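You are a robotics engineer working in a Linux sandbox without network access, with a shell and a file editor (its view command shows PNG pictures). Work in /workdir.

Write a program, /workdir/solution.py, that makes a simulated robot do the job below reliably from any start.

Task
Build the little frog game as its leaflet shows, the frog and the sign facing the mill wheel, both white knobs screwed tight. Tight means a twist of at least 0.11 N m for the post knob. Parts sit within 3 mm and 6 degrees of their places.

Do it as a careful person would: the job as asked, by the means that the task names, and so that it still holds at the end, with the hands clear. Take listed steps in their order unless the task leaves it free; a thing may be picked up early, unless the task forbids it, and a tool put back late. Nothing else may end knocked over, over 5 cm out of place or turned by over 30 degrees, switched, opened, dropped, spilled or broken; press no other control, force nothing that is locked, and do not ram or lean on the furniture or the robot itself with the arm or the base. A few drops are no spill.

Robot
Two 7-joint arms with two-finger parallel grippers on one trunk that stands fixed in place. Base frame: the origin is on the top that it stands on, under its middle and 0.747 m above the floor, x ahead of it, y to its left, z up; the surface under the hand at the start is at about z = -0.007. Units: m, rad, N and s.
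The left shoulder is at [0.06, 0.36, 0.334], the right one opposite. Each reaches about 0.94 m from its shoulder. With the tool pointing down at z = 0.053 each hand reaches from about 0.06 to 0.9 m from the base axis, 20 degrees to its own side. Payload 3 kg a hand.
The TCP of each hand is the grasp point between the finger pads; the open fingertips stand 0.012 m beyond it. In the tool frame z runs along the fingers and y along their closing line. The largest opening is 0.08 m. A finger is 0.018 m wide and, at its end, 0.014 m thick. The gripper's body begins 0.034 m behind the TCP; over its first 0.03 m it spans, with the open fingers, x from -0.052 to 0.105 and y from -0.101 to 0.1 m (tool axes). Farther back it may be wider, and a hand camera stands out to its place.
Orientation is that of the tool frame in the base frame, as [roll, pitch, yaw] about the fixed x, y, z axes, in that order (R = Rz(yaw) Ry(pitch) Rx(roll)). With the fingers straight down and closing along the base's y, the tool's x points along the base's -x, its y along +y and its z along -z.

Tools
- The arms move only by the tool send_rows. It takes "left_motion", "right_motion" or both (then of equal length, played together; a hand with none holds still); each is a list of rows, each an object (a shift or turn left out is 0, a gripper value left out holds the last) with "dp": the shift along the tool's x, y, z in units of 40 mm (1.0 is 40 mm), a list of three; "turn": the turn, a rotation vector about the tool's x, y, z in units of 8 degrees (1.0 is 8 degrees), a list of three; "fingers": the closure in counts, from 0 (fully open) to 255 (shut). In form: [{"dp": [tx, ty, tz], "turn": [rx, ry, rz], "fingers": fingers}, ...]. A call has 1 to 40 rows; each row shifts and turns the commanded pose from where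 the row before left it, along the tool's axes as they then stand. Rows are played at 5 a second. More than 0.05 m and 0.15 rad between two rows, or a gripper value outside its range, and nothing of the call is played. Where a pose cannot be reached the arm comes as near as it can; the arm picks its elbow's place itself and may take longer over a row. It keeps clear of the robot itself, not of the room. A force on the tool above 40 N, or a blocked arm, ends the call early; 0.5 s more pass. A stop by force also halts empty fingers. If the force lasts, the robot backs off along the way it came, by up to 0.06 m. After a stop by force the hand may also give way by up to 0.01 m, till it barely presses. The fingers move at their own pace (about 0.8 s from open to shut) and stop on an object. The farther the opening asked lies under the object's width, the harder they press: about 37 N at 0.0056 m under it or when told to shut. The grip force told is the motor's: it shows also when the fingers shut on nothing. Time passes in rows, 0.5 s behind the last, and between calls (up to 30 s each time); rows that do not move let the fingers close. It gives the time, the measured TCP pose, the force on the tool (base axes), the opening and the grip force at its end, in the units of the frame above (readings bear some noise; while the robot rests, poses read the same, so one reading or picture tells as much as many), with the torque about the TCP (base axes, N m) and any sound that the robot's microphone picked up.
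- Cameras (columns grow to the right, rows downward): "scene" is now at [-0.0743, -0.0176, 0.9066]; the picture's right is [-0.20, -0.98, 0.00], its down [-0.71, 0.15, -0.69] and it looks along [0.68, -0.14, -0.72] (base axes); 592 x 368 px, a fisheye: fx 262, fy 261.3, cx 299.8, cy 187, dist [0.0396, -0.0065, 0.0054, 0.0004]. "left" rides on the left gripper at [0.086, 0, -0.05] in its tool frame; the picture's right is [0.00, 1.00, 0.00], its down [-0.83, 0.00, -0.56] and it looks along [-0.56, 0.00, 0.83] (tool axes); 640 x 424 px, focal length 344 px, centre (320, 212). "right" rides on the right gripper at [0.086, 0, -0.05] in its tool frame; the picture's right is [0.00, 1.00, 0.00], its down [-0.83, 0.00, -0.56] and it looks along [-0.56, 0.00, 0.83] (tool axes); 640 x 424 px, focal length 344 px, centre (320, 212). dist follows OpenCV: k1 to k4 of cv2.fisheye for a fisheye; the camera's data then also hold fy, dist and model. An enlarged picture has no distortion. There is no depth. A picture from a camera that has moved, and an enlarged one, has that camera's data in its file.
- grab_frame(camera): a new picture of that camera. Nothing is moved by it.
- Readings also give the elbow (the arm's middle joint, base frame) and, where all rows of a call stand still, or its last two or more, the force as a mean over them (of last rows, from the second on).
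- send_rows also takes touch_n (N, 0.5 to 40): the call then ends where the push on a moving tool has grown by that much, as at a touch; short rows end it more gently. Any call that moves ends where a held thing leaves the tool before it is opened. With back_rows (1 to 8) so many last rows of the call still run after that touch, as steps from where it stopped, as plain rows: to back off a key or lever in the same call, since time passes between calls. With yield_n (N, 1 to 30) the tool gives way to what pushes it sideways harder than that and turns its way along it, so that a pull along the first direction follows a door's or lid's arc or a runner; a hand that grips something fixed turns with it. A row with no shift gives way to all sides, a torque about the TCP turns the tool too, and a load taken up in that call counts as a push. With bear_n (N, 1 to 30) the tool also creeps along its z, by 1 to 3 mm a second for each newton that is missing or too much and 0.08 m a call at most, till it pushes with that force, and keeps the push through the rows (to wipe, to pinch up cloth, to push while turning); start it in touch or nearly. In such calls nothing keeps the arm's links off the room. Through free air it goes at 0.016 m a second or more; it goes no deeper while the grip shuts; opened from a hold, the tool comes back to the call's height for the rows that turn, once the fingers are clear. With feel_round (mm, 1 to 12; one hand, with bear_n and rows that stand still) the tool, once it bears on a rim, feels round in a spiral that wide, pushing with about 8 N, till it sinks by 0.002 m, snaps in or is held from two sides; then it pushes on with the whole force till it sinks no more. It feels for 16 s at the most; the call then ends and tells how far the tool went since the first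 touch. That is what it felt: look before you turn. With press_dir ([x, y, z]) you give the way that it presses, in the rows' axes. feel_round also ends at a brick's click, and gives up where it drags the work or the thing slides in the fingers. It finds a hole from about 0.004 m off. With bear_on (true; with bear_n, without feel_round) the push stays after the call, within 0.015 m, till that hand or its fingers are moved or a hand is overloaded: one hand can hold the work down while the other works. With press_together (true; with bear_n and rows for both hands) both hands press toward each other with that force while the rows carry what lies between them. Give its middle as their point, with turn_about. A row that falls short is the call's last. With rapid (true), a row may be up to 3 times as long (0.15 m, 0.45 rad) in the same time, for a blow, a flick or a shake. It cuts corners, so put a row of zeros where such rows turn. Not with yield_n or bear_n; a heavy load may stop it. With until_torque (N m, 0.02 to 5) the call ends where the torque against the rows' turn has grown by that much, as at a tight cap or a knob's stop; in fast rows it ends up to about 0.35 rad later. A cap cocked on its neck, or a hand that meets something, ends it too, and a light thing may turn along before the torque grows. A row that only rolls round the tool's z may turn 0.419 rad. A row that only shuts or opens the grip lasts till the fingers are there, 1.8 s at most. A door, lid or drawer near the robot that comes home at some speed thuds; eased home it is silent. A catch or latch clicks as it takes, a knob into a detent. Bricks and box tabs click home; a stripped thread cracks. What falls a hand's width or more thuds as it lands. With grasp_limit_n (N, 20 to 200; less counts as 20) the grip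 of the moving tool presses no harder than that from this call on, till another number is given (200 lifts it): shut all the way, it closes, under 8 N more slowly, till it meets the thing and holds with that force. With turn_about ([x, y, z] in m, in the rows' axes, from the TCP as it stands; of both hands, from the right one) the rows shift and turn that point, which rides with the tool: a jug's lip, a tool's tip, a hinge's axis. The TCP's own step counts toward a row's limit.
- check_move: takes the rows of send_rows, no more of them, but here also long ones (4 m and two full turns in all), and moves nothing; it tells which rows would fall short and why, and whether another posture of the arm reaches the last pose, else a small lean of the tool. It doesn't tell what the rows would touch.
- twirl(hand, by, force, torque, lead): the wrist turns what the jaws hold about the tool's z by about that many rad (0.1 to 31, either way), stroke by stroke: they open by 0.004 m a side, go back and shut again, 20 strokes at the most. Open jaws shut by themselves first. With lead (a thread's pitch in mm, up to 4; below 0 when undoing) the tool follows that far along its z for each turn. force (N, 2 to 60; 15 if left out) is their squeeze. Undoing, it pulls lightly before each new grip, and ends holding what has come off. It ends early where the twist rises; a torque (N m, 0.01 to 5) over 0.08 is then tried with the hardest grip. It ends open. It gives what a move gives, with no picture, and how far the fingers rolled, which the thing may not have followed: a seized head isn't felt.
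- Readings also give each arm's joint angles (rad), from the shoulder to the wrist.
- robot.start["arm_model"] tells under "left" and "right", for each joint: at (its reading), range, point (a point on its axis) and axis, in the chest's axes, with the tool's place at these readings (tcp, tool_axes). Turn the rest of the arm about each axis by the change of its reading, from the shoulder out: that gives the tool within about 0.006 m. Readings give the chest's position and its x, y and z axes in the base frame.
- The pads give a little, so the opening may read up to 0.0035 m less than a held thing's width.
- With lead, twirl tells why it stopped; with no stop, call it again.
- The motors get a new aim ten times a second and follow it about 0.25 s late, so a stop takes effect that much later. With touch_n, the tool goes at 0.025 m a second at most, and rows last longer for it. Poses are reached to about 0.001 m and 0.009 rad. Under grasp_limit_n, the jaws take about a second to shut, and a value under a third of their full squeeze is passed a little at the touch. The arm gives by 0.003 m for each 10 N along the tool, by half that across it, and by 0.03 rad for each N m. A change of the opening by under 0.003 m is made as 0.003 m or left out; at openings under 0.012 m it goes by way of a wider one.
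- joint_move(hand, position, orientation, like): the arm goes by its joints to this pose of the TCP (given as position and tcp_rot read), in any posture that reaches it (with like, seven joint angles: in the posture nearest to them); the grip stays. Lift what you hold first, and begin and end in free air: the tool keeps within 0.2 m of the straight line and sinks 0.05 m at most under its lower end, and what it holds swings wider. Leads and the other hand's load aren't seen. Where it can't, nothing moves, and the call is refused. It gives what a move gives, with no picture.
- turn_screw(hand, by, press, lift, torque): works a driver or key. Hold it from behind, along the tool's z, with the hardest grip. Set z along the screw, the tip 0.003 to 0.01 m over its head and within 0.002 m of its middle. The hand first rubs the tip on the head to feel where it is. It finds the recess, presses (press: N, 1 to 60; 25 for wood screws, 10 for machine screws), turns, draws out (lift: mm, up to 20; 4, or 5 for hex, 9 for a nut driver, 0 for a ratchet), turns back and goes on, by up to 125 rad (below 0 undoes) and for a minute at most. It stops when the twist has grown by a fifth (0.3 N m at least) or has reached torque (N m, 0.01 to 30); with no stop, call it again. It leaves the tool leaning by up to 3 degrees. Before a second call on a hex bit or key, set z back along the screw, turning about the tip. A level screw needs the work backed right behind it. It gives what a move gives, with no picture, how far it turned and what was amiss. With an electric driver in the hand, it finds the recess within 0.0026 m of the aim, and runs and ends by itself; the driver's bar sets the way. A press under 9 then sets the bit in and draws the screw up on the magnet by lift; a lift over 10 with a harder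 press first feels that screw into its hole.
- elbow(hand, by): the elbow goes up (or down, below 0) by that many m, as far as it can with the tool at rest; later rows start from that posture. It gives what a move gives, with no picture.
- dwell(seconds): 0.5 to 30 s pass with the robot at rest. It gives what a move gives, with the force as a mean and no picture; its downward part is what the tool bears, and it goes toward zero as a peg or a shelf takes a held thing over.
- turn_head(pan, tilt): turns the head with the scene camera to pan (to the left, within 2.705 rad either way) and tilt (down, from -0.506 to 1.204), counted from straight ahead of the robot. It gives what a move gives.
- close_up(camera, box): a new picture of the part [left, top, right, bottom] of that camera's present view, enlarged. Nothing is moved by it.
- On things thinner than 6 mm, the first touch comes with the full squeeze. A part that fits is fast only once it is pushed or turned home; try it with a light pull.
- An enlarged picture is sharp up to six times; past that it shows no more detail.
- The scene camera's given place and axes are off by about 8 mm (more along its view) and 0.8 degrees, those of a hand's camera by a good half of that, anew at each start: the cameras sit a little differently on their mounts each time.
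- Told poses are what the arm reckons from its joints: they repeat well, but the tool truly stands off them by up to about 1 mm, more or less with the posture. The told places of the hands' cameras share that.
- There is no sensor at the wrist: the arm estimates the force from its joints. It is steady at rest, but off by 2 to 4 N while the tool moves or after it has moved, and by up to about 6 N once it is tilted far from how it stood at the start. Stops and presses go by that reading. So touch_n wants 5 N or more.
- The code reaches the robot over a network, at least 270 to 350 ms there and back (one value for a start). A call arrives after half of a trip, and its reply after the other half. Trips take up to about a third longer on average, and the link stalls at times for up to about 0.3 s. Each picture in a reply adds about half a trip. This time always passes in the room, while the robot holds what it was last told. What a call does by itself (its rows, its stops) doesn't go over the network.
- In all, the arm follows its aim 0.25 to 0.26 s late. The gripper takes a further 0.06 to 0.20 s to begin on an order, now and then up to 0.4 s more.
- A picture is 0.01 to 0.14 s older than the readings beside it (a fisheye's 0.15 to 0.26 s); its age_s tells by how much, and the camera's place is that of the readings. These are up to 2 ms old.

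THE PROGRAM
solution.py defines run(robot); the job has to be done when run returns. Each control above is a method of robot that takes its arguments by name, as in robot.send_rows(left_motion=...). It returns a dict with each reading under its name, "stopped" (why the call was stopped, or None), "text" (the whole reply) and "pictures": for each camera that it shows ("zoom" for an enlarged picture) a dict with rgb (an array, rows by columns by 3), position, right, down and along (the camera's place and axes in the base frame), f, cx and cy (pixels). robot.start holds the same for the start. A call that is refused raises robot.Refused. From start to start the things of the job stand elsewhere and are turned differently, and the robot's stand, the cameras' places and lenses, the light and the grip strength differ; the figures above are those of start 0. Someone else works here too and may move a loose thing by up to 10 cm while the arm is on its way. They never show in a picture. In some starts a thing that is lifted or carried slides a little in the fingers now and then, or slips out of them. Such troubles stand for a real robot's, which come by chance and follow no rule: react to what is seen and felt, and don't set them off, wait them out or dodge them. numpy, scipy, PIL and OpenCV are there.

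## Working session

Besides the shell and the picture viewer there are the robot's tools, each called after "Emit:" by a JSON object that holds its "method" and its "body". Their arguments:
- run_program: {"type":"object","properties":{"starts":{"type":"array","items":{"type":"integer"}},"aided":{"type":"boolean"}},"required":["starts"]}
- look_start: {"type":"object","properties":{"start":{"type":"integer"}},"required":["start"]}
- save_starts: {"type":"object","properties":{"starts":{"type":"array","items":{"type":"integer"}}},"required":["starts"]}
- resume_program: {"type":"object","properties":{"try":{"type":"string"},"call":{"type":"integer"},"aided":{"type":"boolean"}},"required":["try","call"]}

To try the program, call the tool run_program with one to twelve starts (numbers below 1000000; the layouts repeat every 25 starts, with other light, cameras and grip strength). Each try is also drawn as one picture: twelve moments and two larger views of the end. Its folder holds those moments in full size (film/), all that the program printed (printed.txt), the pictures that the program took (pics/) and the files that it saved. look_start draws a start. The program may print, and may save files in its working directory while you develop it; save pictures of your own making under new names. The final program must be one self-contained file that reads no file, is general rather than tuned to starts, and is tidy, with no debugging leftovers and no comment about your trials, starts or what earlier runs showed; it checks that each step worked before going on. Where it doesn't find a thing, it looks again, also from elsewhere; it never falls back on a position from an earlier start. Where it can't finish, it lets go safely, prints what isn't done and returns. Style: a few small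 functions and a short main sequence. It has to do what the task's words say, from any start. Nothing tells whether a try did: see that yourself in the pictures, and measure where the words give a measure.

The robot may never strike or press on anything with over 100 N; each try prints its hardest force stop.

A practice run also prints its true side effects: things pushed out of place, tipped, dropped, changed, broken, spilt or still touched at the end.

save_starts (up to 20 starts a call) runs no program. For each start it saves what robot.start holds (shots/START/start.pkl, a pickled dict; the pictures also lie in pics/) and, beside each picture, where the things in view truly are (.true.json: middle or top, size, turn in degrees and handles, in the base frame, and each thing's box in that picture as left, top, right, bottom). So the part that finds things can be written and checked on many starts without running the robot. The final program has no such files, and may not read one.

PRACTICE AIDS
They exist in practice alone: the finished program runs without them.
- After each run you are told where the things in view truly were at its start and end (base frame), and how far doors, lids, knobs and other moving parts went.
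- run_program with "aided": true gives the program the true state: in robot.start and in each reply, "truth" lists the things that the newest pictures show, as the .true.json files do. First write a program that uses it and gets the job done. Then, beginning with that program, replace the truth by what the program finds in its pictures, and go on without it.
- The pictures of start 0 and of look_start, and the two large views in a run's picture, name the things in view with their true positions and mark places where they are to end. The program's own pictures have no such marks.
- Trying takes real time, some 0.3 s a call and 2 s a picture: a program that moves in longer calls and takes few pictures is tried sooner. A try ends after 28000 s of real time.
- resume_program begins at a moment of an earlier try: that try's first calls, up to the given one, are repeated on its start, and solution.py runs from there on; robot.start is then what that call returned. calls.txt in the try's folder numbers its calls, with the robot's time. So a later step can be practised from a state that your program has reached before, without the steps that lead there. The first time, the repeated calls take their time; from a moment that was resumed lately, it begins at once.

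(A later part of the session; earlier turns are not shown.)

```bash
cd /workdir && cat src/a_geom.py src/b_shapes.py
```

```text
"""Builds the little frog game: frog, mill wheel, bridges, side panels, sign, sun and knobs.

Every thing is modelled as a few convex pieces. Their outlines are matched to the pictures to
find the things, and their surfaces are used to pick grips and paths that touch nothing else.
Poses are 4 x 4 matrices in metres; shapes are written down in millimetres.
"""
import contextlib
import functools
import itertools
from collections import namedtuple
from dataclasses import dataclass

import cv2
import numpy as np
from scipy.optimize import least_squares
from scipy.spatial import ConvexHull, cKDTree
from scipy.spatial.transform import Rotation

MM = 0.001
COLOURS = ["yellow", "white", "green", "red", "pale", "plain"]


# ---------------------------------------------------------------- poses

def frame(position=(0, 0, 0), axes=np.eye(3)):
    pose = np.eye(4)
    pose[:3, :3], pose[:3, 3] = axes, position
    return pose


def shift(x=0.0, y=0.0, z=0.0):
    return frame((x, y, z))


def turn(axis, degrees):
    return frame(axes=Rotation.from_euler(axis, degrees, degrees=True).as_matrix())


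def inv(pose):
    return frame(-pose[:3, :3].T @ pose[:3, 3], pose[:3, :3].T)


def apply(pose, points):
    return np.asarray(points) @ pose[:3, :3].T + pose[:3, 3]


def twist(six):
    """The pose made of a shift and a rotation vector."""
    return frame(six[:3], Rotation.from_rotvec(six[3:]).as_matrix())


def untwist(pose):
    return np.r_[pose[:3, 3], Rotation.from_matrix(pose[:3, :3]).as_rotvec()]


def at_height(pose, height):
    """The pose raised to at least that height."""
    return shift(z=max(0.0, height - pose[2, 3])) @ pose


def apart(first, second):
    return np.linalg.norm(first[:3, 3] - second[:3, 3])


def angle_between(first, second):
    return np.degrees(np.arccos(np.clip((np.sum(first[:3, :3] * second[:3, :3]) - 1) / 2, -1, 1)))


def heading(pose):
    return np.degrees(np.arctan2(pose[1, 0], pose[0, 0]))


def slant(pose):
    """The angle between a pose's z axis and straight up."""
    return np.degrees(np.arccos(np.clip(pose[2, 2], -1, 1)))


def unit(vectors):
    return vectors / (np.linalg.norm(vectors, axis=-1, keepdims=True) + 1e-12)


def square_to(vector, axis):
    """The direction nearest to the vector's that is square to the axis."""
    return unit(vector - vector @ unit(axis) * unit(axis))


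def spanned(x, z):
    """The axes that have x exactly and z as nearly as can be."""
    return np.column_stack([unit(x), unit(np.cross(z, x)), square_to(z, x)])


# ---------------------------------------------------------------- shapes

def box(xs, ys, zs):
    """The corners of a box; a single number stands for a span that wide about zero."""
    spans = [(-s / 2, s / 2) if np.isscalar(s) else s for s in (xs, ys, zs)]
    return np.array(list(itertools.product(*spans)), float)


def lathe(profile, sides=20):
    """Points of a round body about z, from pairs of radius and height."""
    angles = np.arange(sides) * 2 * np.pi / sides
    return np.array([(r * np.cos(a), r * np.sin(a), z) for r, z in profile for a in angles])


def ball(radii, sides=12):
    rises = np.linspace(-1.45, 1.45, sides // 2 + 1)
    return lathe(list(zip(np.cos(rises), np.sin(rises))), sides) * radii


def mirrored(*pieces):
    return [piece * (side, 1, 1) for piece in pieces for side in (1, -1)]


def edge_samples(hull, spacing):
    """Rows of point, direction and the two faces' normals along the edges of a convex piece."""
    rows = []
    for face, neighbours in enumerate(hull.neighbors):
        for corner, other in enumerate(neighbours):
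            normals = hull.equations[[face, other], :3]
            if other > face and normals[0] @ normals[1] < 0.9999:
                a, b = hull.points[np.delete(hull.simplices[face], corner)]
                count = max(1, round(np.linalg.norm(b - a) / spacing))
                points = a + np.outer((np.arange(count) + 0.5) / count, b - a)
                rows.append(np.c_[points, np.tile(np.r_[unit(b - a), normals.ravel()], (count, 1))])
    return np.vstack(rows).reshape(-1, 4, 3)


def surface_samples(hull, spacing):
    points = []
    for a, b, c in hull.points[hull.simplices]:
        count = int(np.linalg.norm([b - a, c - a, c - b], axis=1).max() / spacing) + 1
        i, j = np.triu_indices(count + 1)
        points.append(a + np.outer(i / count, b - a) + np.outer(1 - j / count, c - a))
    points = np.vstack(points)
    cells = np.round(points / spacing * 2)
    return np.vstack([hull.points, points[np.unique(cells, axis=0, return_index=True)[1]]])


class Shape:
    """A rigid body made of convex pieces, listed by their colour; a turned one is round about z."""

    def __init__(self, spacing=2, turned=False, **coloured):
        pieces = [(COLOURS.index(name), ConvexHull(points * MM))
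                  for name, group in coloured.items() for points in group]
        self.colours = np.array([colour for colour, _ in pieces])
        self.hulls = [hull for _, hull in pieces]
        edges = [edge_samples(hull, spacing * MM) for hull in self.hulls]
        self.edges = np.vstack(edges)
        self.edge_colours = np.repeat(self.colours, [len(rows) for rows in edges])
        self.planes = np.vstack([hull.equations for hull in self.hulls]).astype(np.float32)
        self.first_planes = np.cumsum([0] + [len(hull.equations) for hull in self.hulls[:-1]])
        self.cloud = np.vstack([surface_samples(hull, 2.5 * spacing * MM) for hull in self.hulls])
        self.bounds = np.array([self.cloud.min(0), self.cloud.max(0)])
        self.middle = self.bounds.mean(0)
        self.radius = np.linalg.norm(self.cloud - self.middle, axis=1).max()
        self.core = self.hulls[0].points.mean(0)
        self.turned = turned
        self.grain = max(3 * MM, self.radius / 16)

    def hits(self, pose, eye, rays):
        """How far each ray from the eye runs till it meets the body, and the colour there."""
        eye, rays = apply(inv(pose), eye), rays @ pose[:3, :3]
        distance, colour = np.full(len(rays), np.inf), np.full(len(rays), -1)
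        near = np.linalg.norm(np.cross(self.middle - eye, rays), axis=1) < self.radius
        if near.any():
            slope = rays[near].astype(np.float32) @ self.planes[:, :3].T
            slope[slope == 0] = 1e-9
            cut = -(self.planes @ np.append(eye, 1)).astype(np.float32) / slope
            enter = np.maximum.reduceat(np.where(slope < 0, cut, 0), self.first_planes, axis=1)
            leave = np.minimum.reduceat(np.where(slope > 0, cut, 9), self.first_planes, axis=1)
            enter[(enter >= leave) | (enter <= 0)] = np.inf
            distance[near], colour[near] = enter.min(1), self.colours[enter.argmin(1)]
        return distance, np.where(np.isfinite(distance), colour, -1)


DECK = 60


def case_shape():
    low, tall = (DECK, DECK + 41.7), (DECK, DECK + 99.8)
    lips = [box(3.6, (9, 16.1), low) + (118 + side, -108, 0) for side in (7.4, -7.4)]
    lips += [lip * (1, -1, 1) for lip in lips]
    lips += [box((101.9, 109), 3.6, tall) + (0, 108 + side, 0) for side in (7.4, -7.4)]
    posts = [box(18.3, 18.3, low) + (118, -108, 0), box(18.3, 18.3, tall) + (118, 108, 0)]
    prong = np.vstack([box(5, (3.1, 7.9), (22, 26)), box(5, (5.2, 7.9), (23, 29.2))])
    brass = mirrored(box((20.6, 23.6), (5.4, 64.6), (0, 6)),
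                     *[lathe([(6.5, 0), (6.5, 12)]) + (x, -55, 0) for x in (47, 93)],
                     *[piece + (21, -55, 0) for piece in (box(5, 15.8, (0, 22)), prong, prong * (1, -1, 1))])
    brass += [box(47.2, (5.4, 8.4), (0, 6)), box(47.2, (61.6, 64.6), (0, 6))]
    return Shape(green=[box(259.7, 239.7, (DECK - 9.5, DECK))],
                 red=[box(255.8, 235.8, (0, DECK - 9.5))] + mirrored(*posts, *lips),
                 yellow=[piece + (0, 0, DECK) for piece in brass],
                 plain=mirrored(lathe([(3, DECK + 100), (3, DECK + 111.5)], 8) + (118, 108, 0)))


def frog_shape():
    base = np.vstack([box(37.6, 49.2, (0, 8.2)), box(40, 51.6, (1.2, 8.2))])
    jaws = [apply(turn("x", -24), box(27.2, (-10.7, 8), 4.7)) + (0, -17, 41.7),
            box(26.4, (-28.2, -9), (22.7, 27.4))]
    limbs = mirrored(ball(4.8) + (9, -14.7, 48.2), ball((6.2, 12.8, 9.7)) + (14, 11, 16.8),
                     apply(turn("x", -20), box(4, 5, 18)) + (14, -17.5, 16.2))
    return Shape(yellow=[base, ball((18.2, 21.2, 18), 20) + (0, 3.2, 25.2), *jaws, *limbs],
                 plain=[box(22, (-21, -10), (27, 39))])


def wheel_shape():
    hub, axle = (apply(turn("y", 90), lathe([(r, -half), (r, half)], 12)) for r, half in ((4, 17.5), (2.5, 27)))
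    return Shape(yellow=[box(29.9, 37.7, 3), box(29.9, 3, 37.7), hub], plain=[axle])


def bridge_shape():
    ribs = [box((x, x), 14, (-9, 0)) + (0, 0, 40.8 - 8 * (x / 28) ** 2) for x in np.linspace(-28, 28, 7)]
    legs = mirrored(lathe([(2.2, 0), (3, 1.5), (3, 30)], 12) + (23, 0, 0))
    return Shape(yellow=[np.vstack(ribs[k:k + 2]) for k in (2, 3, 1, 4, 0, 5)] + legs)


def sun_shape():
    ray = np.vstack([box(11.3, 8, 42.1), box(1.8, 8, 51.7)])
    return Shape(yellow=[apply(turn("y", angle), ray) + (0, 0, 40) for angle in range(0, 180, 30)]
                 + [box(16, 6, (0, 25))])


def panel(length, height):
    return np.vstack([box(length, 10, (1.4, height - 1.4)), box(length - 2.8, 7.2, (0, height))])


def board_shape():
    holders = mirrored(box(5, 16, (9, 38)) + (21, -5, 0),
                       *[lathe([(7, 9), (7, 19)], 12) + (x, -71, 0) for x in (32, 78)])
    return Shape(3, pale=[box(210, 200, (0, 9))], plain=holders + [box(24, 14, (9, 21)) + (55, 65, 0)])


def rack_shape():
    clips = [box(24, 6, (9, 23)) + (65, slot + side, 0) for slot in (-60, 0, 60) for side in (9, -9)]
    return Shape(3, pale=[box(230, 170, (0, 9))], plain=mirrored(*clips))


def leaflet_shape():
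    return Shape(4, white=[apply(turn("x", -28), box(420, (0, 3), (0, 300)))])


def hand_boxes(opening):
    """Low and high corners of the fingers, palm, camera and wrist, in the tool's frame."""
    finger = [box(18, (0, 14), (-7, 12)), box(20, (7, 21), (-16, -6)), box(22, (10, 26), (-35, -16))]
    body = [box(40, 202, (-110, -34)), box((-52, -20), 36, (-88, -50)), box((70, 108), 26, (-95, -54)),
            box((20, 70), 12, (-110, -72)), box(130, 130, (-290, -108))]
    pieces = mirrored(*[piece[:, (1, 0, 2)] + (opening / MM / 2, 0, 0) for piece in finger])
    return np.sort([piece[:, (1, 0, 2)] for piece in pieces] + body, axis=1)[:, (0, -1)] * MM


@functools.cache
def hand_shape(opening_mm):
    return Shape(4, plain=[box(*corners.T / MM) for corners in hand_boxes(opening_mm * MM)])


FOREARM = Shape(20, plain=[box((-55, 400), 190, 120)])


# ---------------------------------------------------------------- kinds of things and their grips

Grip = namedtuple("Grip", "pose width cost final play", defaults=(True, 4.5 * MM))
X, Y, Z = np.eye(3)


def grips(point, closing, approach, width, pitches, cost=0.0, depths=(3,), final=True, aside=0):
    """Tool poses in a part's frame; the pinched point lies a depth beyond the TCP, and maybe aside of it."""
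    axes = np.column_stack([np.cross(closing, approach), closing, approach])
    return [Grip(frame(np.multiply(point, MM), axes) @ turn("y", pitch)
                 @ shift(aside * np.sign(pitch) * MM, 0, -depth * MM) @ turn("z", flip),
                 width * MM, cost + 0.03 * depth, final)
            for pitch, flip, depth in itertools.product(pitches, (0, 180), depths)]


def all_round(some, twins):
    return [grip._replace(pose=twin @ grip.pose) for twin in twins for grip in some]


@dataclass(eq=False)
class Kind:
    """What is known of a sort of thing.

    twins: moves that leave it as it is. look_alikes: moves that may go unnoticed at a glance.
    usual and fallen: directions in it that may point down. entry: how deep it goes into its seat.
    rigid: along which of its axes it has a place; it may spin about a single one.
    """
    name: str
    shape: Shape
    grips: tuple = ()
    twins: tuple = (np.eye(4),)
    look_alikes: tuple = (np.eye(4),)
    usual: tuple = (-Z,)
    fallen: tuple = ()
    entry: float = 0.0
    rigid: tuple = (1, 1, 1)


BOTH_WAYS = (np.eye(4), turn("z", 180))
EITHER_EDGE = (np.eye(4), shift(z=40 * MM) @ turn("x", 180))
PADDLES = [turn("x", angle) for angle in range(0, 360, 90)]
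SPINS = [turn("z", angle) for angle in range(0, 360, 15)]
LEANS = range(-45, 46, 15)
HALF_ROUND = range(-90, 91, 15)
AROUND = range(-180, 180, 15)

CASE = Kind("case", case_shape())
BOARD = Kind("figure board", board_shape())
RACK = Kind("panel rack", rack_shape())
LEAFLET = Kind("leaflet", leaflet_shape())
FROG = Kind(
    "frog", frog_shape(), entry=6 * MM, look_alikes=BOTH_WAYS,
    grips=grips((0, 4, 24), X, -Z, 39, AROUND, 0, (3, 8)) + grips((0, -2, 25), Y, -Z, 53, AROUND, 0.4, (3, 8))
    + [grip for x in (-10, 0, 10) for grip in grips((x, 0, 4), Y, Z, 52, AROUND, 0.7, final=False)],
    fallen=[(0.4, 0, -1), (-0.4, 0, -1), (0, 0.4, -1), (0, -0.4, -1), X, -X, Y, -Y, (0, 0.35, 1)])
WHEEL = Kind(
    "mill wheel", wheel_shape(), entry=9.5 * MM, rigid=(1, 0, 0),
    twins=[a @ b for a in BOTH_WAYS for b in PADDLES], look_alikes=[turn("x", angle) for angle in (-15, 15, 45)],
    grips=all_round(grips((0, 0, 15), Y, -Z, 3, LEANS), PADDLES) + grips((0, 0, 0), X, -Z, 54, AROUND, 1.2),
    usual=[(0, 0.27, -1)], fallen=[-Z, (0, 1, -1), (0.84, 0, -0.54), (0.74, 0.47, -0.47)])
BRIDGE = Kind(
    "bridge", bridge_shape(), entry=12 * MM, twins=BOTH_WAYS,
    grips=grips((0, 0, 35), Y, -Z, 14, HALF_ROUND, 0, (3, 6))
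    + all_round(grips((17, 0, 33), Y, -Z, 14, HALF_ROUND, 0.5), BOTH_WAYS)
    + grips((0, 0, 35), Y, Z, 14, (0,), 0.5, final=False)
    + grips((0, 0, 28.5), X, -Z, 56, AROUND, 0.4, (3, 7), final=False)
    + all_round(grips((0, 0, 28.5), X, Y, 56, (30, 45), 0.3, (8, 10), False, aside=5), BOTH_WAYS)
    + grips((0, 0, 36.3), Z, Y, 9, AROUND, 0.6, (3, 7, 11), final=False)
    + all_round(grips((23, 0, 12), X, Y, 6, AROUND, 3, (3, 8), final=False), BOTH_WAYS),
    usual=[-Z, Y], fallen=[(0.25, 0, -1), (0.3, 1, 0), (-0.3, 1, 0), (0, 1, 0.4), (0, 1, -0.4), Z])
SIDE = Kind(
    "side panel", Shape(yellow=[panel(193.7, 40)]), entry=42 * MM,
    twins=[a @ b for a in BOTH_WAYS for b in EITHER_EDGE],
    grips=all_round([grip for x in range(-45, 46, 15)
                     for grip in grips((x, 0, 30), Y, -Z, 10, LEANS, (x / 20) ** 2)
                     + grips((x, 0, 20), Z, Y, 40, (0,), (x / 20) ** 2, (3, 9, 11), final=False)], EITHER_EDGE),
    fallen=[Y])
SIGN = Kind(
    "sign", Shape(yellow=[panel(212.8, 98), box(22, 12, (98, 110))]), entry=100 * MM,
    grips=grips((0, 0, 102), Y, -Z, 12, LEANS)
    + all_round(grips((23, 0, 88), Y, -Z, 10, LEANS, 2)
                + grips((0, 0, 104), X, Y, 22, (-45, -30), 0, (8, 10), aside=6), BOTH_WAYS),
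    fallen=[Y])
SUN = Kind(
    "sun", sun_shape(), entry=12 * MM, twins=BOTH_WAYS,
    grips=grips((0, 0, 40), Y, -Z, 8, HALF_ROUND, -0.3, (13, 22))
    + all_round(grips((0, 0, 40), X, Y, 51.7, LEANS, 0.5, (10,), aside=7.5), BOTH_WAYS),
    fallen=[Y, (0, 1, 0.3), (0, 1, -0.3)])
FROM_THE_TOP = all_round(grips((0, 0, 18), Y, -Z, 32, (0,), 0, (6,)), SPINS[:12])
KNOB = Kind(
    "knob", Shape(turned=True, white=[lathe([(16, 0), (16, 21.7), (13.3, 26), (7, 30.4), (1, 32)], 24)]),
    entry=11.5 * MM, twins=SPINS[::2], rigid=(0, 0, 1),
    grips=FROM_THE_TOP + all_round(grips((0, 0, 14), Y, -Z, 32, set(AROUND) - {0}, 0.3), SPINS[:12]),
    usual=[(0, 0.2, -1)], fallen=[(0, 0.5, -1), Y, (0, 0.5, 1)])


def corners(kind):
    return box(*kind.shape.bounds.T) * kind.rigid


def misfit(kind, pose, goal):
    """How far the corners of a thing are from where they would be at the goal."""
    return min(np.linalg.norm(apply(pose, corners(kind)) - apply(goal @ twin, corners(kind)), axis=1).max()
               for twin in kind.twins)


@dataclass(eq=False)
class Thing:
    kind: Kind
    pose: np.ndarray = None
    lost_at: np.ndarray = None

    @property
    def middle(self):
        return apply(self.pose, self.kind.shape.middle)

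    def lose(self):
        self.lost_at, self.pose = self.middle, None


@dataclass(eq=False)
class Seat:
    """Where on another thing, its anchor, a part of some kind belongs, and the part that sits there."""
    kind: Kind
    anchor: Thing
    place: np.ndarray
    part: Thing = None
    tries: int = 0

    @property
    def goal(self):
        return self.anchor.pose @ self.place


def leaflet_seats(case, sign):
    """The seats in the order in which the leaflet fills them."""
    def on_deck(kind, x, y, z=0.0, yaw=0):
        return Seat(kind, case, shift(x * MM, y * MM, (DECK + z) * MM) @ turn("z", yaw))

    return [on_deck(FROG, 0, 35), on_deck(WHEEL, 0, -55, 22.4),
            on_deck(BRIDGE, 70, -55), on_deck(BRIDGE, -70, -55),
            on_deck(SIDE, 118, 0, yaw=90), on_deck(SIDE, -118, 0, yaw=90),
            on_deck(SIGN, 0, 108), Seat(SUN, sign, shift(z=98 * MM)),
            on_deck(KNOB, 118, 108, 100), on_deck(KNOB, -118, 108, 100)]
```

```bash
cd /workdir && cat src/c_vision.py src/e_arm.py
```

```text
# ---------------------------------------------------------------- matching outlines to pictures

def likeness(rgb, colour):
    """How much each pixel looks like the colour; a clear edge is a drop by about one."""
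    r, g, b = np.moveaxis(np.log(rgb + 6), -1, 0)
    name = COLOURS[colour]
    if name == "yellow":
        warm = rgb[..., :2].min(-1)
        glare = np.maximum(warm - 210, 0) / 18
        return (np.minimum(r, g) - b) / 0.5 + (warm - rgb[..., 2]) / 80 + glare
    if name == "white":
        return (b - 0.6 * np.maximum(r, g)) / 0.3
    if name == "pale":
        return (g + b) / 0.6
    return (g - r) / 0.35 if name == "green" else (r - g) / 0.35


class View:
    """A picture, the pose of the camera that took it, and by how much that may be off."""

    def __init__(self, picture, pose, doubt=0.3 * MM):
        self.rgb = cv2.GaussianBlur(picture["rgb"].astype(np.float32), (0, 0), 0.8)
        self.f, self.centre = picture["f"], np.array([picture["cx"], picture["cy"]]) - 0.5
        self.size = np.array(self.rgb.shape[1::-1])
        self.pose, self.doubt = pose, doubt

    def project(self, points):
        local = apply(inv(self.pose), points)
        depth = np.maximum(local[..., 2], 1e-3)
        return local[..., :2] / depth[..., None] * self.f + self.centre, depth

    def shows(self, pixels, border=4):
        return ((pixels > border) & (pixels < self.size - 1 - border)).all(-1)

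    def sample(self, pixels):
        return cv2.remap(self.rgb, pixels.astype(np.float32), None, cv2.INTER_LINEAR,
                         borderMode=cv2.BORDER_REPLICATE)


def outline(shape, pose, view, others=(), limit=500):
    """Points, outward directions and colours of the body's visible colour borders."""
    eye = view.pose[:3, 3]
    points = apply(pose, shape.edges[:, 0])
    along, first, second = np.moveaxis(shape.edges[:, 1:] @ pose[:3, :3].T, 1, 0)
    rays = points - eye
    rim = (np.sum(first * rays, 1) < 0) != (np.sum(second * rays, 1) < 0)
    pixels, depth = view.project(points)
    pick = np.flatnonzero(rim & view.shows(pixels) & (shape.edge_colours != COLOURS.index("plain")))
    cells = np.round(pixels[pick] / view.f * np.median(depth) / (1.2 * MM)) @ (1, 1e4)
    pick = pick[np.sort(np.unique(cells, return_index=True)[1])]
    pick = pick[::len(pick) // limit + 1]
    points, colours = points[pick], shape.edge_colours[pick]
    outward = unit(np.cross(along[pick], rays[pick]))
    outward *= np.sign(np.sum(outward * (first + second)[pick], 1))[:, None]
    reach = np.linalg.norm(rays[pick], axis=1)
    beside = unit(rays[pick] + outward * np.maximum(0.6 * MM, 2 * reach / view.f)[:, None])
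    nearest, behind = shape.hits(pose, eye, beside)
    for other, place in others:
        distance, colour = other.hits(place, eye, beside)
        behind = np.where(distance < nearest, colour, behind)
        nearest = np.minimum(distance, nearest)
    seen = (nearest > reach - 2 * MM) & (behind != colours)
    return points[seen], outward[seen], colours[seen]


def match_edges(view, points, outward, colours, reach):
    """How far outward of each outline point the picture's edge lies, and how clear that is."""
    pixels, depth = view.project(points)
    normal = view.project(points + outward * MM)[0] - pixels
    scale = np.linalg.norm(normal, axis=1) / MM
    normal = unit(normal)
    span = reach * np.median(scale)
    stride = max(1.0, span / 16)
    steps = np.arange(-int(span / stride) - 5, int(span / stride) + 6) * stride
    lines = pixels[:, None] + normal[:, None] * steps[:, None]
    across = (normal[:, ::-1] * (1.5, -1.5))[:, None]
    profile = sum(view.sample(lines + k * across) for k in (-1, 0, 1)) / 3
    like = np.zeros(profile.shape[:2])
    for colour in set(colours):
        like[colours == colour] = likeness(profile[colours == colour], colour)
    drop = np.clip(like[:, :-6] - like[:, 6:], 0, 1)
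    change = np.linalg.norm(profile[:, 3:-1] - profile[:, 1:-3], axis=2)
    contrast = np.sqrt(change[:, 1:-1] / (change.max(1, keepdims=True) + 1e-6))
    peak = (change[:, 1:-1] >= change[:, :-2]) & (change[:, 1:-1] >= change[:, 2:])
    merit = peak * contrast * (0.1 + drop) * np.exp(-0.5 * (steps[3:-3] / max(span, 2)) ** 2)
    rows, best = np.arange(len(points)), merit.argmax(1)
    before, at, after = (change[rows, best + k] for k in range(3))
    fine = np.clip((after - before) / (2 * (2 * at - before - after) + 1e-6), -0.5, 0.5)
    offset = (steps[3:-3][best] + fine * stride) / scale
    return offset, drop[rows, best] * peak[rows, best], np.maximum(0.25 * MM, 0.6 * depth / view.f)


def solve_step(slopes, offset, clear, noise, reach, moved, stiffness):
    """A least-squares step that pays little heed to edges which disagree with the rest."""
    step = np.zeros(len(moved))
    for width in (reach, reach / 2, reach / 4):
        misfit = (offset - slopes @ step) / np.maximum(width, noise)
        weight = clear / (1 + misfit ** 2) ** 2 / (noise ** 2 + width ** 2) / 6
        step = np.linalg.solve(slopes.T * weight @ slopes + np.diag(stiffness),
                               slopes.T * weight @ offset - stiffness * moved)
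    return step


def agreement(shape, pose, view, others=()):
    """For each visible outline point, whether it lies on a clear edge."""
    points, outward, colours = outline(shape, pose, view, others)
    if len(points) < 12:
        return np.zeros(0)
    offset, clear, noise = match_edges(view, points, outward, colours, MM)
    return np.minimum(1, 2 * clear) * (abs(offset) < 2.5 * noise)


FREE = (0.02, 0.02, 0.02, 0.5, 0.5, 0.5)
LEVEL = (0.02, 0.02, 0.02, 1e-4, 1e-4, 0.5)
ON_TABLE = (0.03, 0.03, 1e-4, 1e-4, 1e-4, 0.3)


def refine(shape, start, views, others=(), reach=6 * MM, slack=FREE, pivot=None):
    """Moves a pose, within its slack about a pivot in the body, till the outline lies on edges.

    Gives the new pose and the share of the visible outline that the pictures bear out.
    """
    pivot = frame(shape.middle) if pivot is None else pivot
    axes = (start @ pivot)[:3, :3]
    slack = np.minimum(slack, (1, 1, 1, 1, 1, 1e-4 if shape.turned else 1))
    stiffness = 1 / np.square(np.r_[slack, np.repeat([view.doubt for view in views], 3)])
    moved, seen = np.zeros(len(stiffness)), [start] * len(views)
    for reach in np.geomspace(reach, 1.2 * MM, 2 + int(2.5 * np.log(reach / MM))):
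        rows = []
        for own, view, place in zip(np.eye(len(views)), views, seen):
            points, outward, colours = outline(shape, place, view, others)
            if len(points):
                levers = np.cross(points - (place @ pivot)[:3, 3], outward)
                found = match_edges(view, points, outward, colours, reach)
                rows.append(np.column_stack([outward @ axes, levers @ axes, np.kron(own, outward), *found]))
        if not rows:
            return start, 0.0
        rows = np.vstack(rows)
        moved += solve_step(rows[:, :-3], *rows[:, -3:].T, reach, moved, stiffness)
        pose = start @ pivot @ twist(moved[:6]) @ inv(pivot)
        seen = [frame(own) @ pose for own in moved[6:].reshape(-1, 3)]
    marks = np.concatenate([agreement(shape, place, view, others) for view, place in zip(views, seen)])
    return pose, marks.sum() / (len(marks) + 5)


def best_fit(fits):
    return max(fits, key=lambda fit: fit[1], default=(None, 0.0))


def in_plain_sight(points, eye, others, colour=None):
    """Which points are neither hidden by the other bodies nor seen against a piece of that colour."""
    free = np.ones(len(points), bool)
    for other, place in others:
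        distance, behind = other.hits(place, eye[:3, 3], unit(points - eye[:3, 3]))
        free &= (distance > np.linalg.norm(points - eye[:3, 3], axis=1)) & (behind != colour)
    return free


def share_in_sight(shape, pose, eyes, others):
    points = apply(pose, shape.cloud[::len(shape.cloud) // 100 + 1])
    return max(in_plain_sight(points, eye, others, shape.colours[0]).mean() for eye in eyes)


def lettered_side_front(pose, views, others):
    """The sign's pose, turned round if need be so that its red lettering faces along its -y."""
    verdict = 0.0
    for view in views:
        toward = unit(apply(inv(pose), view.pose[:3, 3]) - SIGN.shape.middle)[1]
        points = apply(pose, np.mgrid[-60:61:3, 5:6, 33:66:3].reshape(3, -1).T * (MM, np.sign(toward) * MM, MM))
        pixels = view.project(points[in_plain_sight(points, view.pose, others)])[0]
        pixels = pixels[view.shows(pixels)]
        if len(pixels) > 100 and abs(toward) > 0.15:
            redness = likeness(view.sample(pixels[None]), COLOURS.index("red"))
            lettered = np.mean(redness > np.percentile(redness, 30) + 0.6) > 0.08
            verdict += len(pixels) * (-toward if lettered else toward)
    return pose if verdict >= 0 else pose @ turn("z", 180)


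# ---------------------------------------------------------------- searching the table

BEARINGS = 16


def edge_maps(view, colour, grain):
    """For each outward direction, how clear an edge of the colour lies within grain pixels."""
    like = cv2.GaussianBlur(likeness(view.rgb, colour), (0, 0), 0.8)
    slope = -np.dstack(np.gradient(like)[::-1])
    strength = np.clip(5 * np.linalg.norm(slope, axis=2) - 0.2, 0, 1)
    angles = np.arange(BEARINGS) * 2 * np.pi / BEARINGS
    facing = np.maximum(unit(slope) @ np.float32([np.cos(angles), np.sin(angles)]), 0) ** 6
    disc = cv2.getStructuringElement(cv2.MORPH_ELLIPSE, (int(grain * 0.5) * 2 + 1,) * 2)
    return np.array([cv2.GaussianBlur(cv2.dilate(strength * facing[..., k], disc), (0, 0), grain / 4)
                     for k in range(BEARINGS)])


def look_up(image, view, points, *layer):
    pixels = np.clip(view.project(points)[0].round().astype(int), 0, view.size - 1)
    return image[(*layer, pixels[..., 1], pixels[..., 0])]


def coloured_spots(views, colour, region, grain):
    """The points of a grid at which every picture shows the colour."""
    axes = [np.arange(low, high + grain / 2, grain) for low, high in region]
    spots = np.stack(np.meshgrid(*axes), -1).reshape(-1, 3)
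    for view in views:
        like = likeness(view.rgb, colour)
        mask = cv2.dilate(np.uint8(like > np.percentile(like, 45) + 0.8), np.ones((5, 5)))
        spots = spots[view.shows(view.project(spots)[0]) & (look_up(mask, view, spots) > 0)]
    return spots


@functools.cache
def any_way_up(kind):
    """Directions in a part, such that one of them points nearly down however it lies."""
    heights = np.array([apply(twin, box(*kind.shape.bounds.T)) - kind.shape.middle for twin in kind.twins])
    downs = np.array([-Z])
    for down in unit(ball(1, 72)):
        if abs((heights @ downs.T).transpose(2, 0, 1) - heights[0] @ down).max(2).min() > 6 * MM + kind.shape.grain:
            downs = np.vstack([downs, down])
    return downs


def attitudes(downs, step):
    """Orientations that have one of the given body directions pointing down."""
    for down in downs:
        rest = frame(axes=Rotation.align_vectors([(0, 0, -1)], [unit(np.array(down, float))])[0].as_matrix())
        yield from (turn("z", yaw) @ rest for yaw in np.arange(0, 360, step))


def vote(shape, pose, shifts, view, maps):
    """How well the outline meets the edges when the body is moved by each of the shifts."""
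    points, outward, colours = outline(shape, pose, view, limit=250)
    pick = np.flatnonzero(colours == shape.colours[0])
    pick = pick[::len(pick) // 50 + 1]
    points, outward = points[pick], outward[pick]
    du, dv = (view.project(points + outward * MM)[0] - view.project(points)[0]).T
    bearings = np.round(np.arctan2(dv, du) / (2 * np.pi) * BEARINGS).astype(int) % BEARINGS
    return look_up(maps, view, points + shifts[:, None], bearings).sum(1) / (len(points) + 2)


def guesses(shape, downs, views, spots, floors, perch=10 * MM):
    """Rough poses, best first, with the body's core at a spot and its underside at most perch over the floor."""
    if not len(spots):
        return []
    middle, found = spots.mean(0), []
    maps = [edge_maps(view, shape.colours[0], shape.grain * view.f / view.project(middle)[1]) for view in views]
    for attitude in attitudes(downs, np.degrees(1.7 * shape.grain / shape.radius)):
        attitude = attitude @ frame(-shape.core)
        gap = spots[:, 2] + apply(attitude, shape.cloud)[:, 2].min() - floors
        near = spots[abs(gap - perch / 2) < perch / 2 + MM + shape.grain / 2]
        if len(near):
            centre = near.mean(0)
            votes = sum(vote(shape, frame(centre) @ attitude, near - centre, *pair) for pair in zip(views, maps))
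            for _ in range(4):
                best = votes.argmax()
                found.append((votes[best], frame(near[best]) @ attitude))
                votes[np.linalg.norm(near - near[best], axis=1) < 6 * shape.grain] = 0
    return [pose for votes, pose in sorted(found, key=lambda pair: -pair[0]) if votes > 0.2 * len(views)]


# ---------------------------------------------------------------- cameras and arms

DOWN = turn("y", 180)
FLANGE = (0, 0, -0.21)
UPPER_ARM, LOWER_ARM = 0.327, 0.393
PARKED_JOINTS = [-0.75, -0.4, 0.0, 2.2, 0.15, 1.5, -2.35]


def tool_pose(position, yaw, tilt=0.0):
    return shift(*position) @ turn("z", yaw) @ DOWN @ turn("y", tilt)


def told_pose(picture):
    axes = np.column_stack([picture["right"], picture["down"], picture["along"]])
    return frame(picture["position"], Rotation.from_matrix(axes).as_matrix())


class Arm:
    """One arm: where it is, where it was told to be, and how to get it elsewhere."""

    def __init__(self, robot, name):
        self.robot, self.name = robot, name
        self.side = 1 if name == "left" else -1
        self.shoulder = np.add(robot.start["arm_model"][name]["point"][1], robot.start["chest position"])
        self.park = tool_pose((0.38, 0.6 * self.side, 0.44), -90 * self.side, -13)
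        self.load = self.grip = None
        self.start_afresh(robot.start)

    def read(self, reply):
        axes = Rotation.from_euler("xyz", reply[self.name + "_tcp_rot"]).as_matrix()
        self.tool = frame(reply[self.name + "_position"], axes)
        self.opening = reply[self.name + "_grip_width"]
        self.elbow = np.array(reply[self.name + "_elbow"])
        self.joints = np.array(reply[self.name + "_joint angles"])
        if self.load:
            self.load.pose = self.tool @ inv(self.grip.pose)

    def follow(self, reply):
        """Takes in a reply and tells whether the aim was reached; the readings scatter about the aim."""
        before = self.tool
        self.read(reply)
        miss = untwist(inv(self.aim) @ self.tool)
        if reply["stopped"] or np.linalg.norm(miss[:3]) > 10 * MM or np.linalg.norm(miss[3:]) > 0.03:
            self.start_afresh(reply)
            return False
        drift = (apart(before, self.tool) / 0.12) ** 2 + 0.02, 0.01
        self.trust = 1 / (1 / self.trust + drift + ("out of reach" in reply["text"])) + 1
        self.aim = self.aim @ twist(miss / np.repeat(self.trust, 3))
        return True

    def start_afresh(self, reply):
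        self.read(reply)
        self.aim, self.trust = self.tool, np.ones(2)

    def wrist_middle(self, pose):
        return np.arctan2(*(pose[:3, 3] - self.shoulder)[1::-1]) - self.side * np.pi / 4

    def coordinates(self, pose):
        """Position, lean and wrist turn of a pose; the turn is counted within the wrist's range."""
        axis = np.cross((0, 0, -1), pose[:3, 2])
        lean = unit(axis) * np.arctan2(np.linalg.norm(axis), -pose[2, 2])
        level = Rotation.from_rotvec(-lean).apply(-pose[:3, 0])
        middle = self.wrist_middle(pose)
        yaw = middle + (np.arctan2(level[1], level[0]) - middle + np.pi) % (2 * np.pi) - np.pi
        return np.r_[pose[:3, 3], lean, yaw]

    def strain(self, pose):
        """Grows toward the ends of the arm's reach and of the wrist's range."""
        reach = np.linalg.norm((apply(pose, FLANGE) - self.shoulder)[:2])
        wrist = self.coordinates(pose)[6] - self.wrist_middle(pose)
        return ((reach - 0.5) / 0.25) ** 4 + (max(0, 0.34 - reach) / 0.06) ** 2 + (wrist / 2.5) ** 4

    def posture(self, tool):
        """Where wrist and elbow are for a pose of the tool, with the elbow as high as it goes."""
        flange, elbow = apply(tool, FLANGE), self.shoulder + UPPER_ARM * Z
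        for _ in range(3):
            offset = 0.088 * square_to(elbow - flange, tool[:3, 2])
            wrist = flange + offset * np.sign(offset @ (self.shoulder - flange))
            line = wrist - self.shoulder
            along = min(UPPER_ARM, (UPPER_ARM ** 2 - LOWER_ARM ** 2 + line @ line) / (2 * np.linalg.norm(line)))
            elbow = self.shoulder + along * unit(line) + np.sqrt(UPPER_ARM ** 2 - along ** 2) * square_to(Z, line)
        return wrist, elbow

    def forearm(self, tool):
        wrist, elbow = self.posture(tool)
        return frame(wrist, spanned(elbow - wrist, Z)) @ shift(y=0.04 * self.side)

    def raise_elbow(self):
        if np.linalg.norm(self.posture(self.tool)[1] - self.elbow) > 0.05:
            self.follow(self.robot.elbow(hand=self.name, by=0.2))

    def untangle(self):
        """Brings the joints of the parked arm back from wherever they have wandered."""
        if apart(self.tool, self.park) < 0.02 and abs(self.joints - PARKED_JOINTS).max() > 0.6:
            angles = Rotation.from_matrix(self.park[:3, :3]).as_euler("xyz")
            self.start_afresh(self.robot.joint_move(hand=self.name, position=self.park[:3, 3].tolist(),
                                                    orientation=angles.tolist(), like=PARKED_JOINTS))

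    def between(self, poses, step=0.035, swing=0.13):
        """The poses passed on the way through the given ones, without the first."""
        passed = []
        for a, b in itertools.pairwise(map(self.coordinates, poses)):
            angle = np.linalg.norm((b - a)[3:6]) + abs(b[6] - a[6])
            count = int(max(np.linalg.norm((b - a)[:3]) / step, angle / swing)) + 1
            passed += [twist(c[:6]) @ turn("z", np.degrees(c[6])) @ DOWN for c in np.linspace(a, b, count + 1)[1:]]
        return passed

    def rows(self, poses):
        steps = [untwist(inv(a) @ b) for a, b in itertools.pairwise([self.aim, *poses])]
        return {self.name + "_motion": [{"dp": (s[:3] / 0.04).tolist(), "turn": (np.degrees(s[3:]) / 8).tolist()}
                                        for s in steps]}

    def can_reach(self, *poses):
        way = self.between([self.aim, *poses], step=0.25, swing=0.8)
        return len(way) <= 40 and "fall short" not in self.robot.check_move(**self.rows(way))["text"]

    def move(self, *poses, step=0.035, **options):
        """Moves through the poses and tells whether the last one was reached."""
        way = self.between([self.aim, *poses], step)
        for first in range(0, len(way), 40):
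            part = way[first:first + 40]
            reply = self.robot.send_rows(**self.rows(part), **options)
            self.aim = part[-1]
            if not self.follow(reply):
                return False
        return True

    def fingers(self, opening):
        closure = round(255 * (1 - min(opening / 0.08, 1)))
        self.follow(self.robot.send_rows(**{self.name + "_motion": [{"fingers": closure}]}))

    def holds(self, grip):
        return self.opening > 0.8 * MM and abs(self.opening + 0.8 * MM - grip.width) < grip.play


class Bench:
    """The robot, its cameras' corrections and all that is known of the things on the table."""

    def __init__(self, robot):
        self.robot = robot
        self.arms = {name: Arm(robot, name) for name in ("left", "right")}
        self.lenses = dict(robot.start["pictures"])
        self.eyes = {name: inv(arm.tool) @ told_pose(self.lenses[name]) for name, arm in self.arms.items()}
        self.mounts = {name: np.eye(4) for name in self.lenses}
        self.case = Thing(CASE)
        self.parts = [Thing(kind) for kind in (SIGN, SIDE, SIDE, KNOB, KNOB, FROG, SUN, WHEEL, BRIDGE, BRIDGE)]
        self.sign = self.parts[0]
        self.seats = leaflet_seats(self.case, self.sign)
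        self.props, self.tried, self.mirages = [], [], []

    @property
    def table(self):
        return self.case.pose[2, 3]

    def other(self, arm):
        return self.arms["right" if arm.name == "left" else "left"]

    def things(self, *without):
        return [thing for thing in (self.case, *self.parts, *self.props)
                if thing.pose is not None and thing not in without]

    def loose(self):
        return [part for part in self.parts if all(seat.part is not part for seat in self.seats)]

    def empty_seats(self):
        return [seat for seat in self.seats if not seat.part]

    def bodies(self, *without):
        """The shapes and poses of all that can hide something."""
        bodies = [(thing.kind.shape, thing.pose) for thing in self.things(*without)]
        for arm in self.arms.values():
            bodies += [(hand_shape(round(arm.opening / MM)), arm.tool), (FOREARM, arm.forearm(arm.tool))]
        return bodies

    def cloud(self, *without):
        return np.vstack([apply(thing.pose, thing.kind.shape.cloud) for thing in self.things(*without)])

    def settled(self, kind, pose):
        """The pose, set right on the table if it is nearly there."""
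        gap = apply(pose, kind.shape.cloud)[:, 2].min() - self.table
        return shift(z=-gap) @ pose if gap < 3 * MM else pose

    def aimed(self, arm, point, yaw, tilt, distance):
        """The pose of the tool from which its camera looks at the point; at a yaw of 90 it looks inward."""
        tool = tool_pose((0, 0, 0), -arm.side * yaw, tilt)
        return frame(point - apply(tool @ self.eyes[arm.name], (0, -0.025, distance))) @ tool

    def look(self, camera, point, radius, doubt=0.3 * MM):
        """A new picture, enlarged to what lies within the radius of the point."""
        lens = self.lenses[camera]
        eye = self.arms[camera].tool @ self.eyes[camera] if camera in self.arms else told_pose(lens)
        local = apply(inv(eye @ self.mounts[camera]), point)
        off_axis = local[:2] / local[2]
        if "dist" in lens:
            off_axis = unit(off_axis) * np.arctan(np.linalg.norm(off_axis))
        size = np.array(lens["rgb"].shape[1::-1])
        half = lens["f"] * radius / local[2] * (np.ones(2) if "dist" in lens else size / size[1])
        half = np.clip(half, size / 12, size / 2)
        centre = np.clip(off_axis * lens["f"] + (lens["cx"], lens["cy"]), half, size - half)
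        corners = np.r_[centre - half, centre + half].round().astype(int).tolist()
        picture = self.robot.close_up(camera=camera, box=corners)["pictures"]["zoom"]
        return View(picture, told_pose(picture) @ self.mounts[camera], doubt)
```

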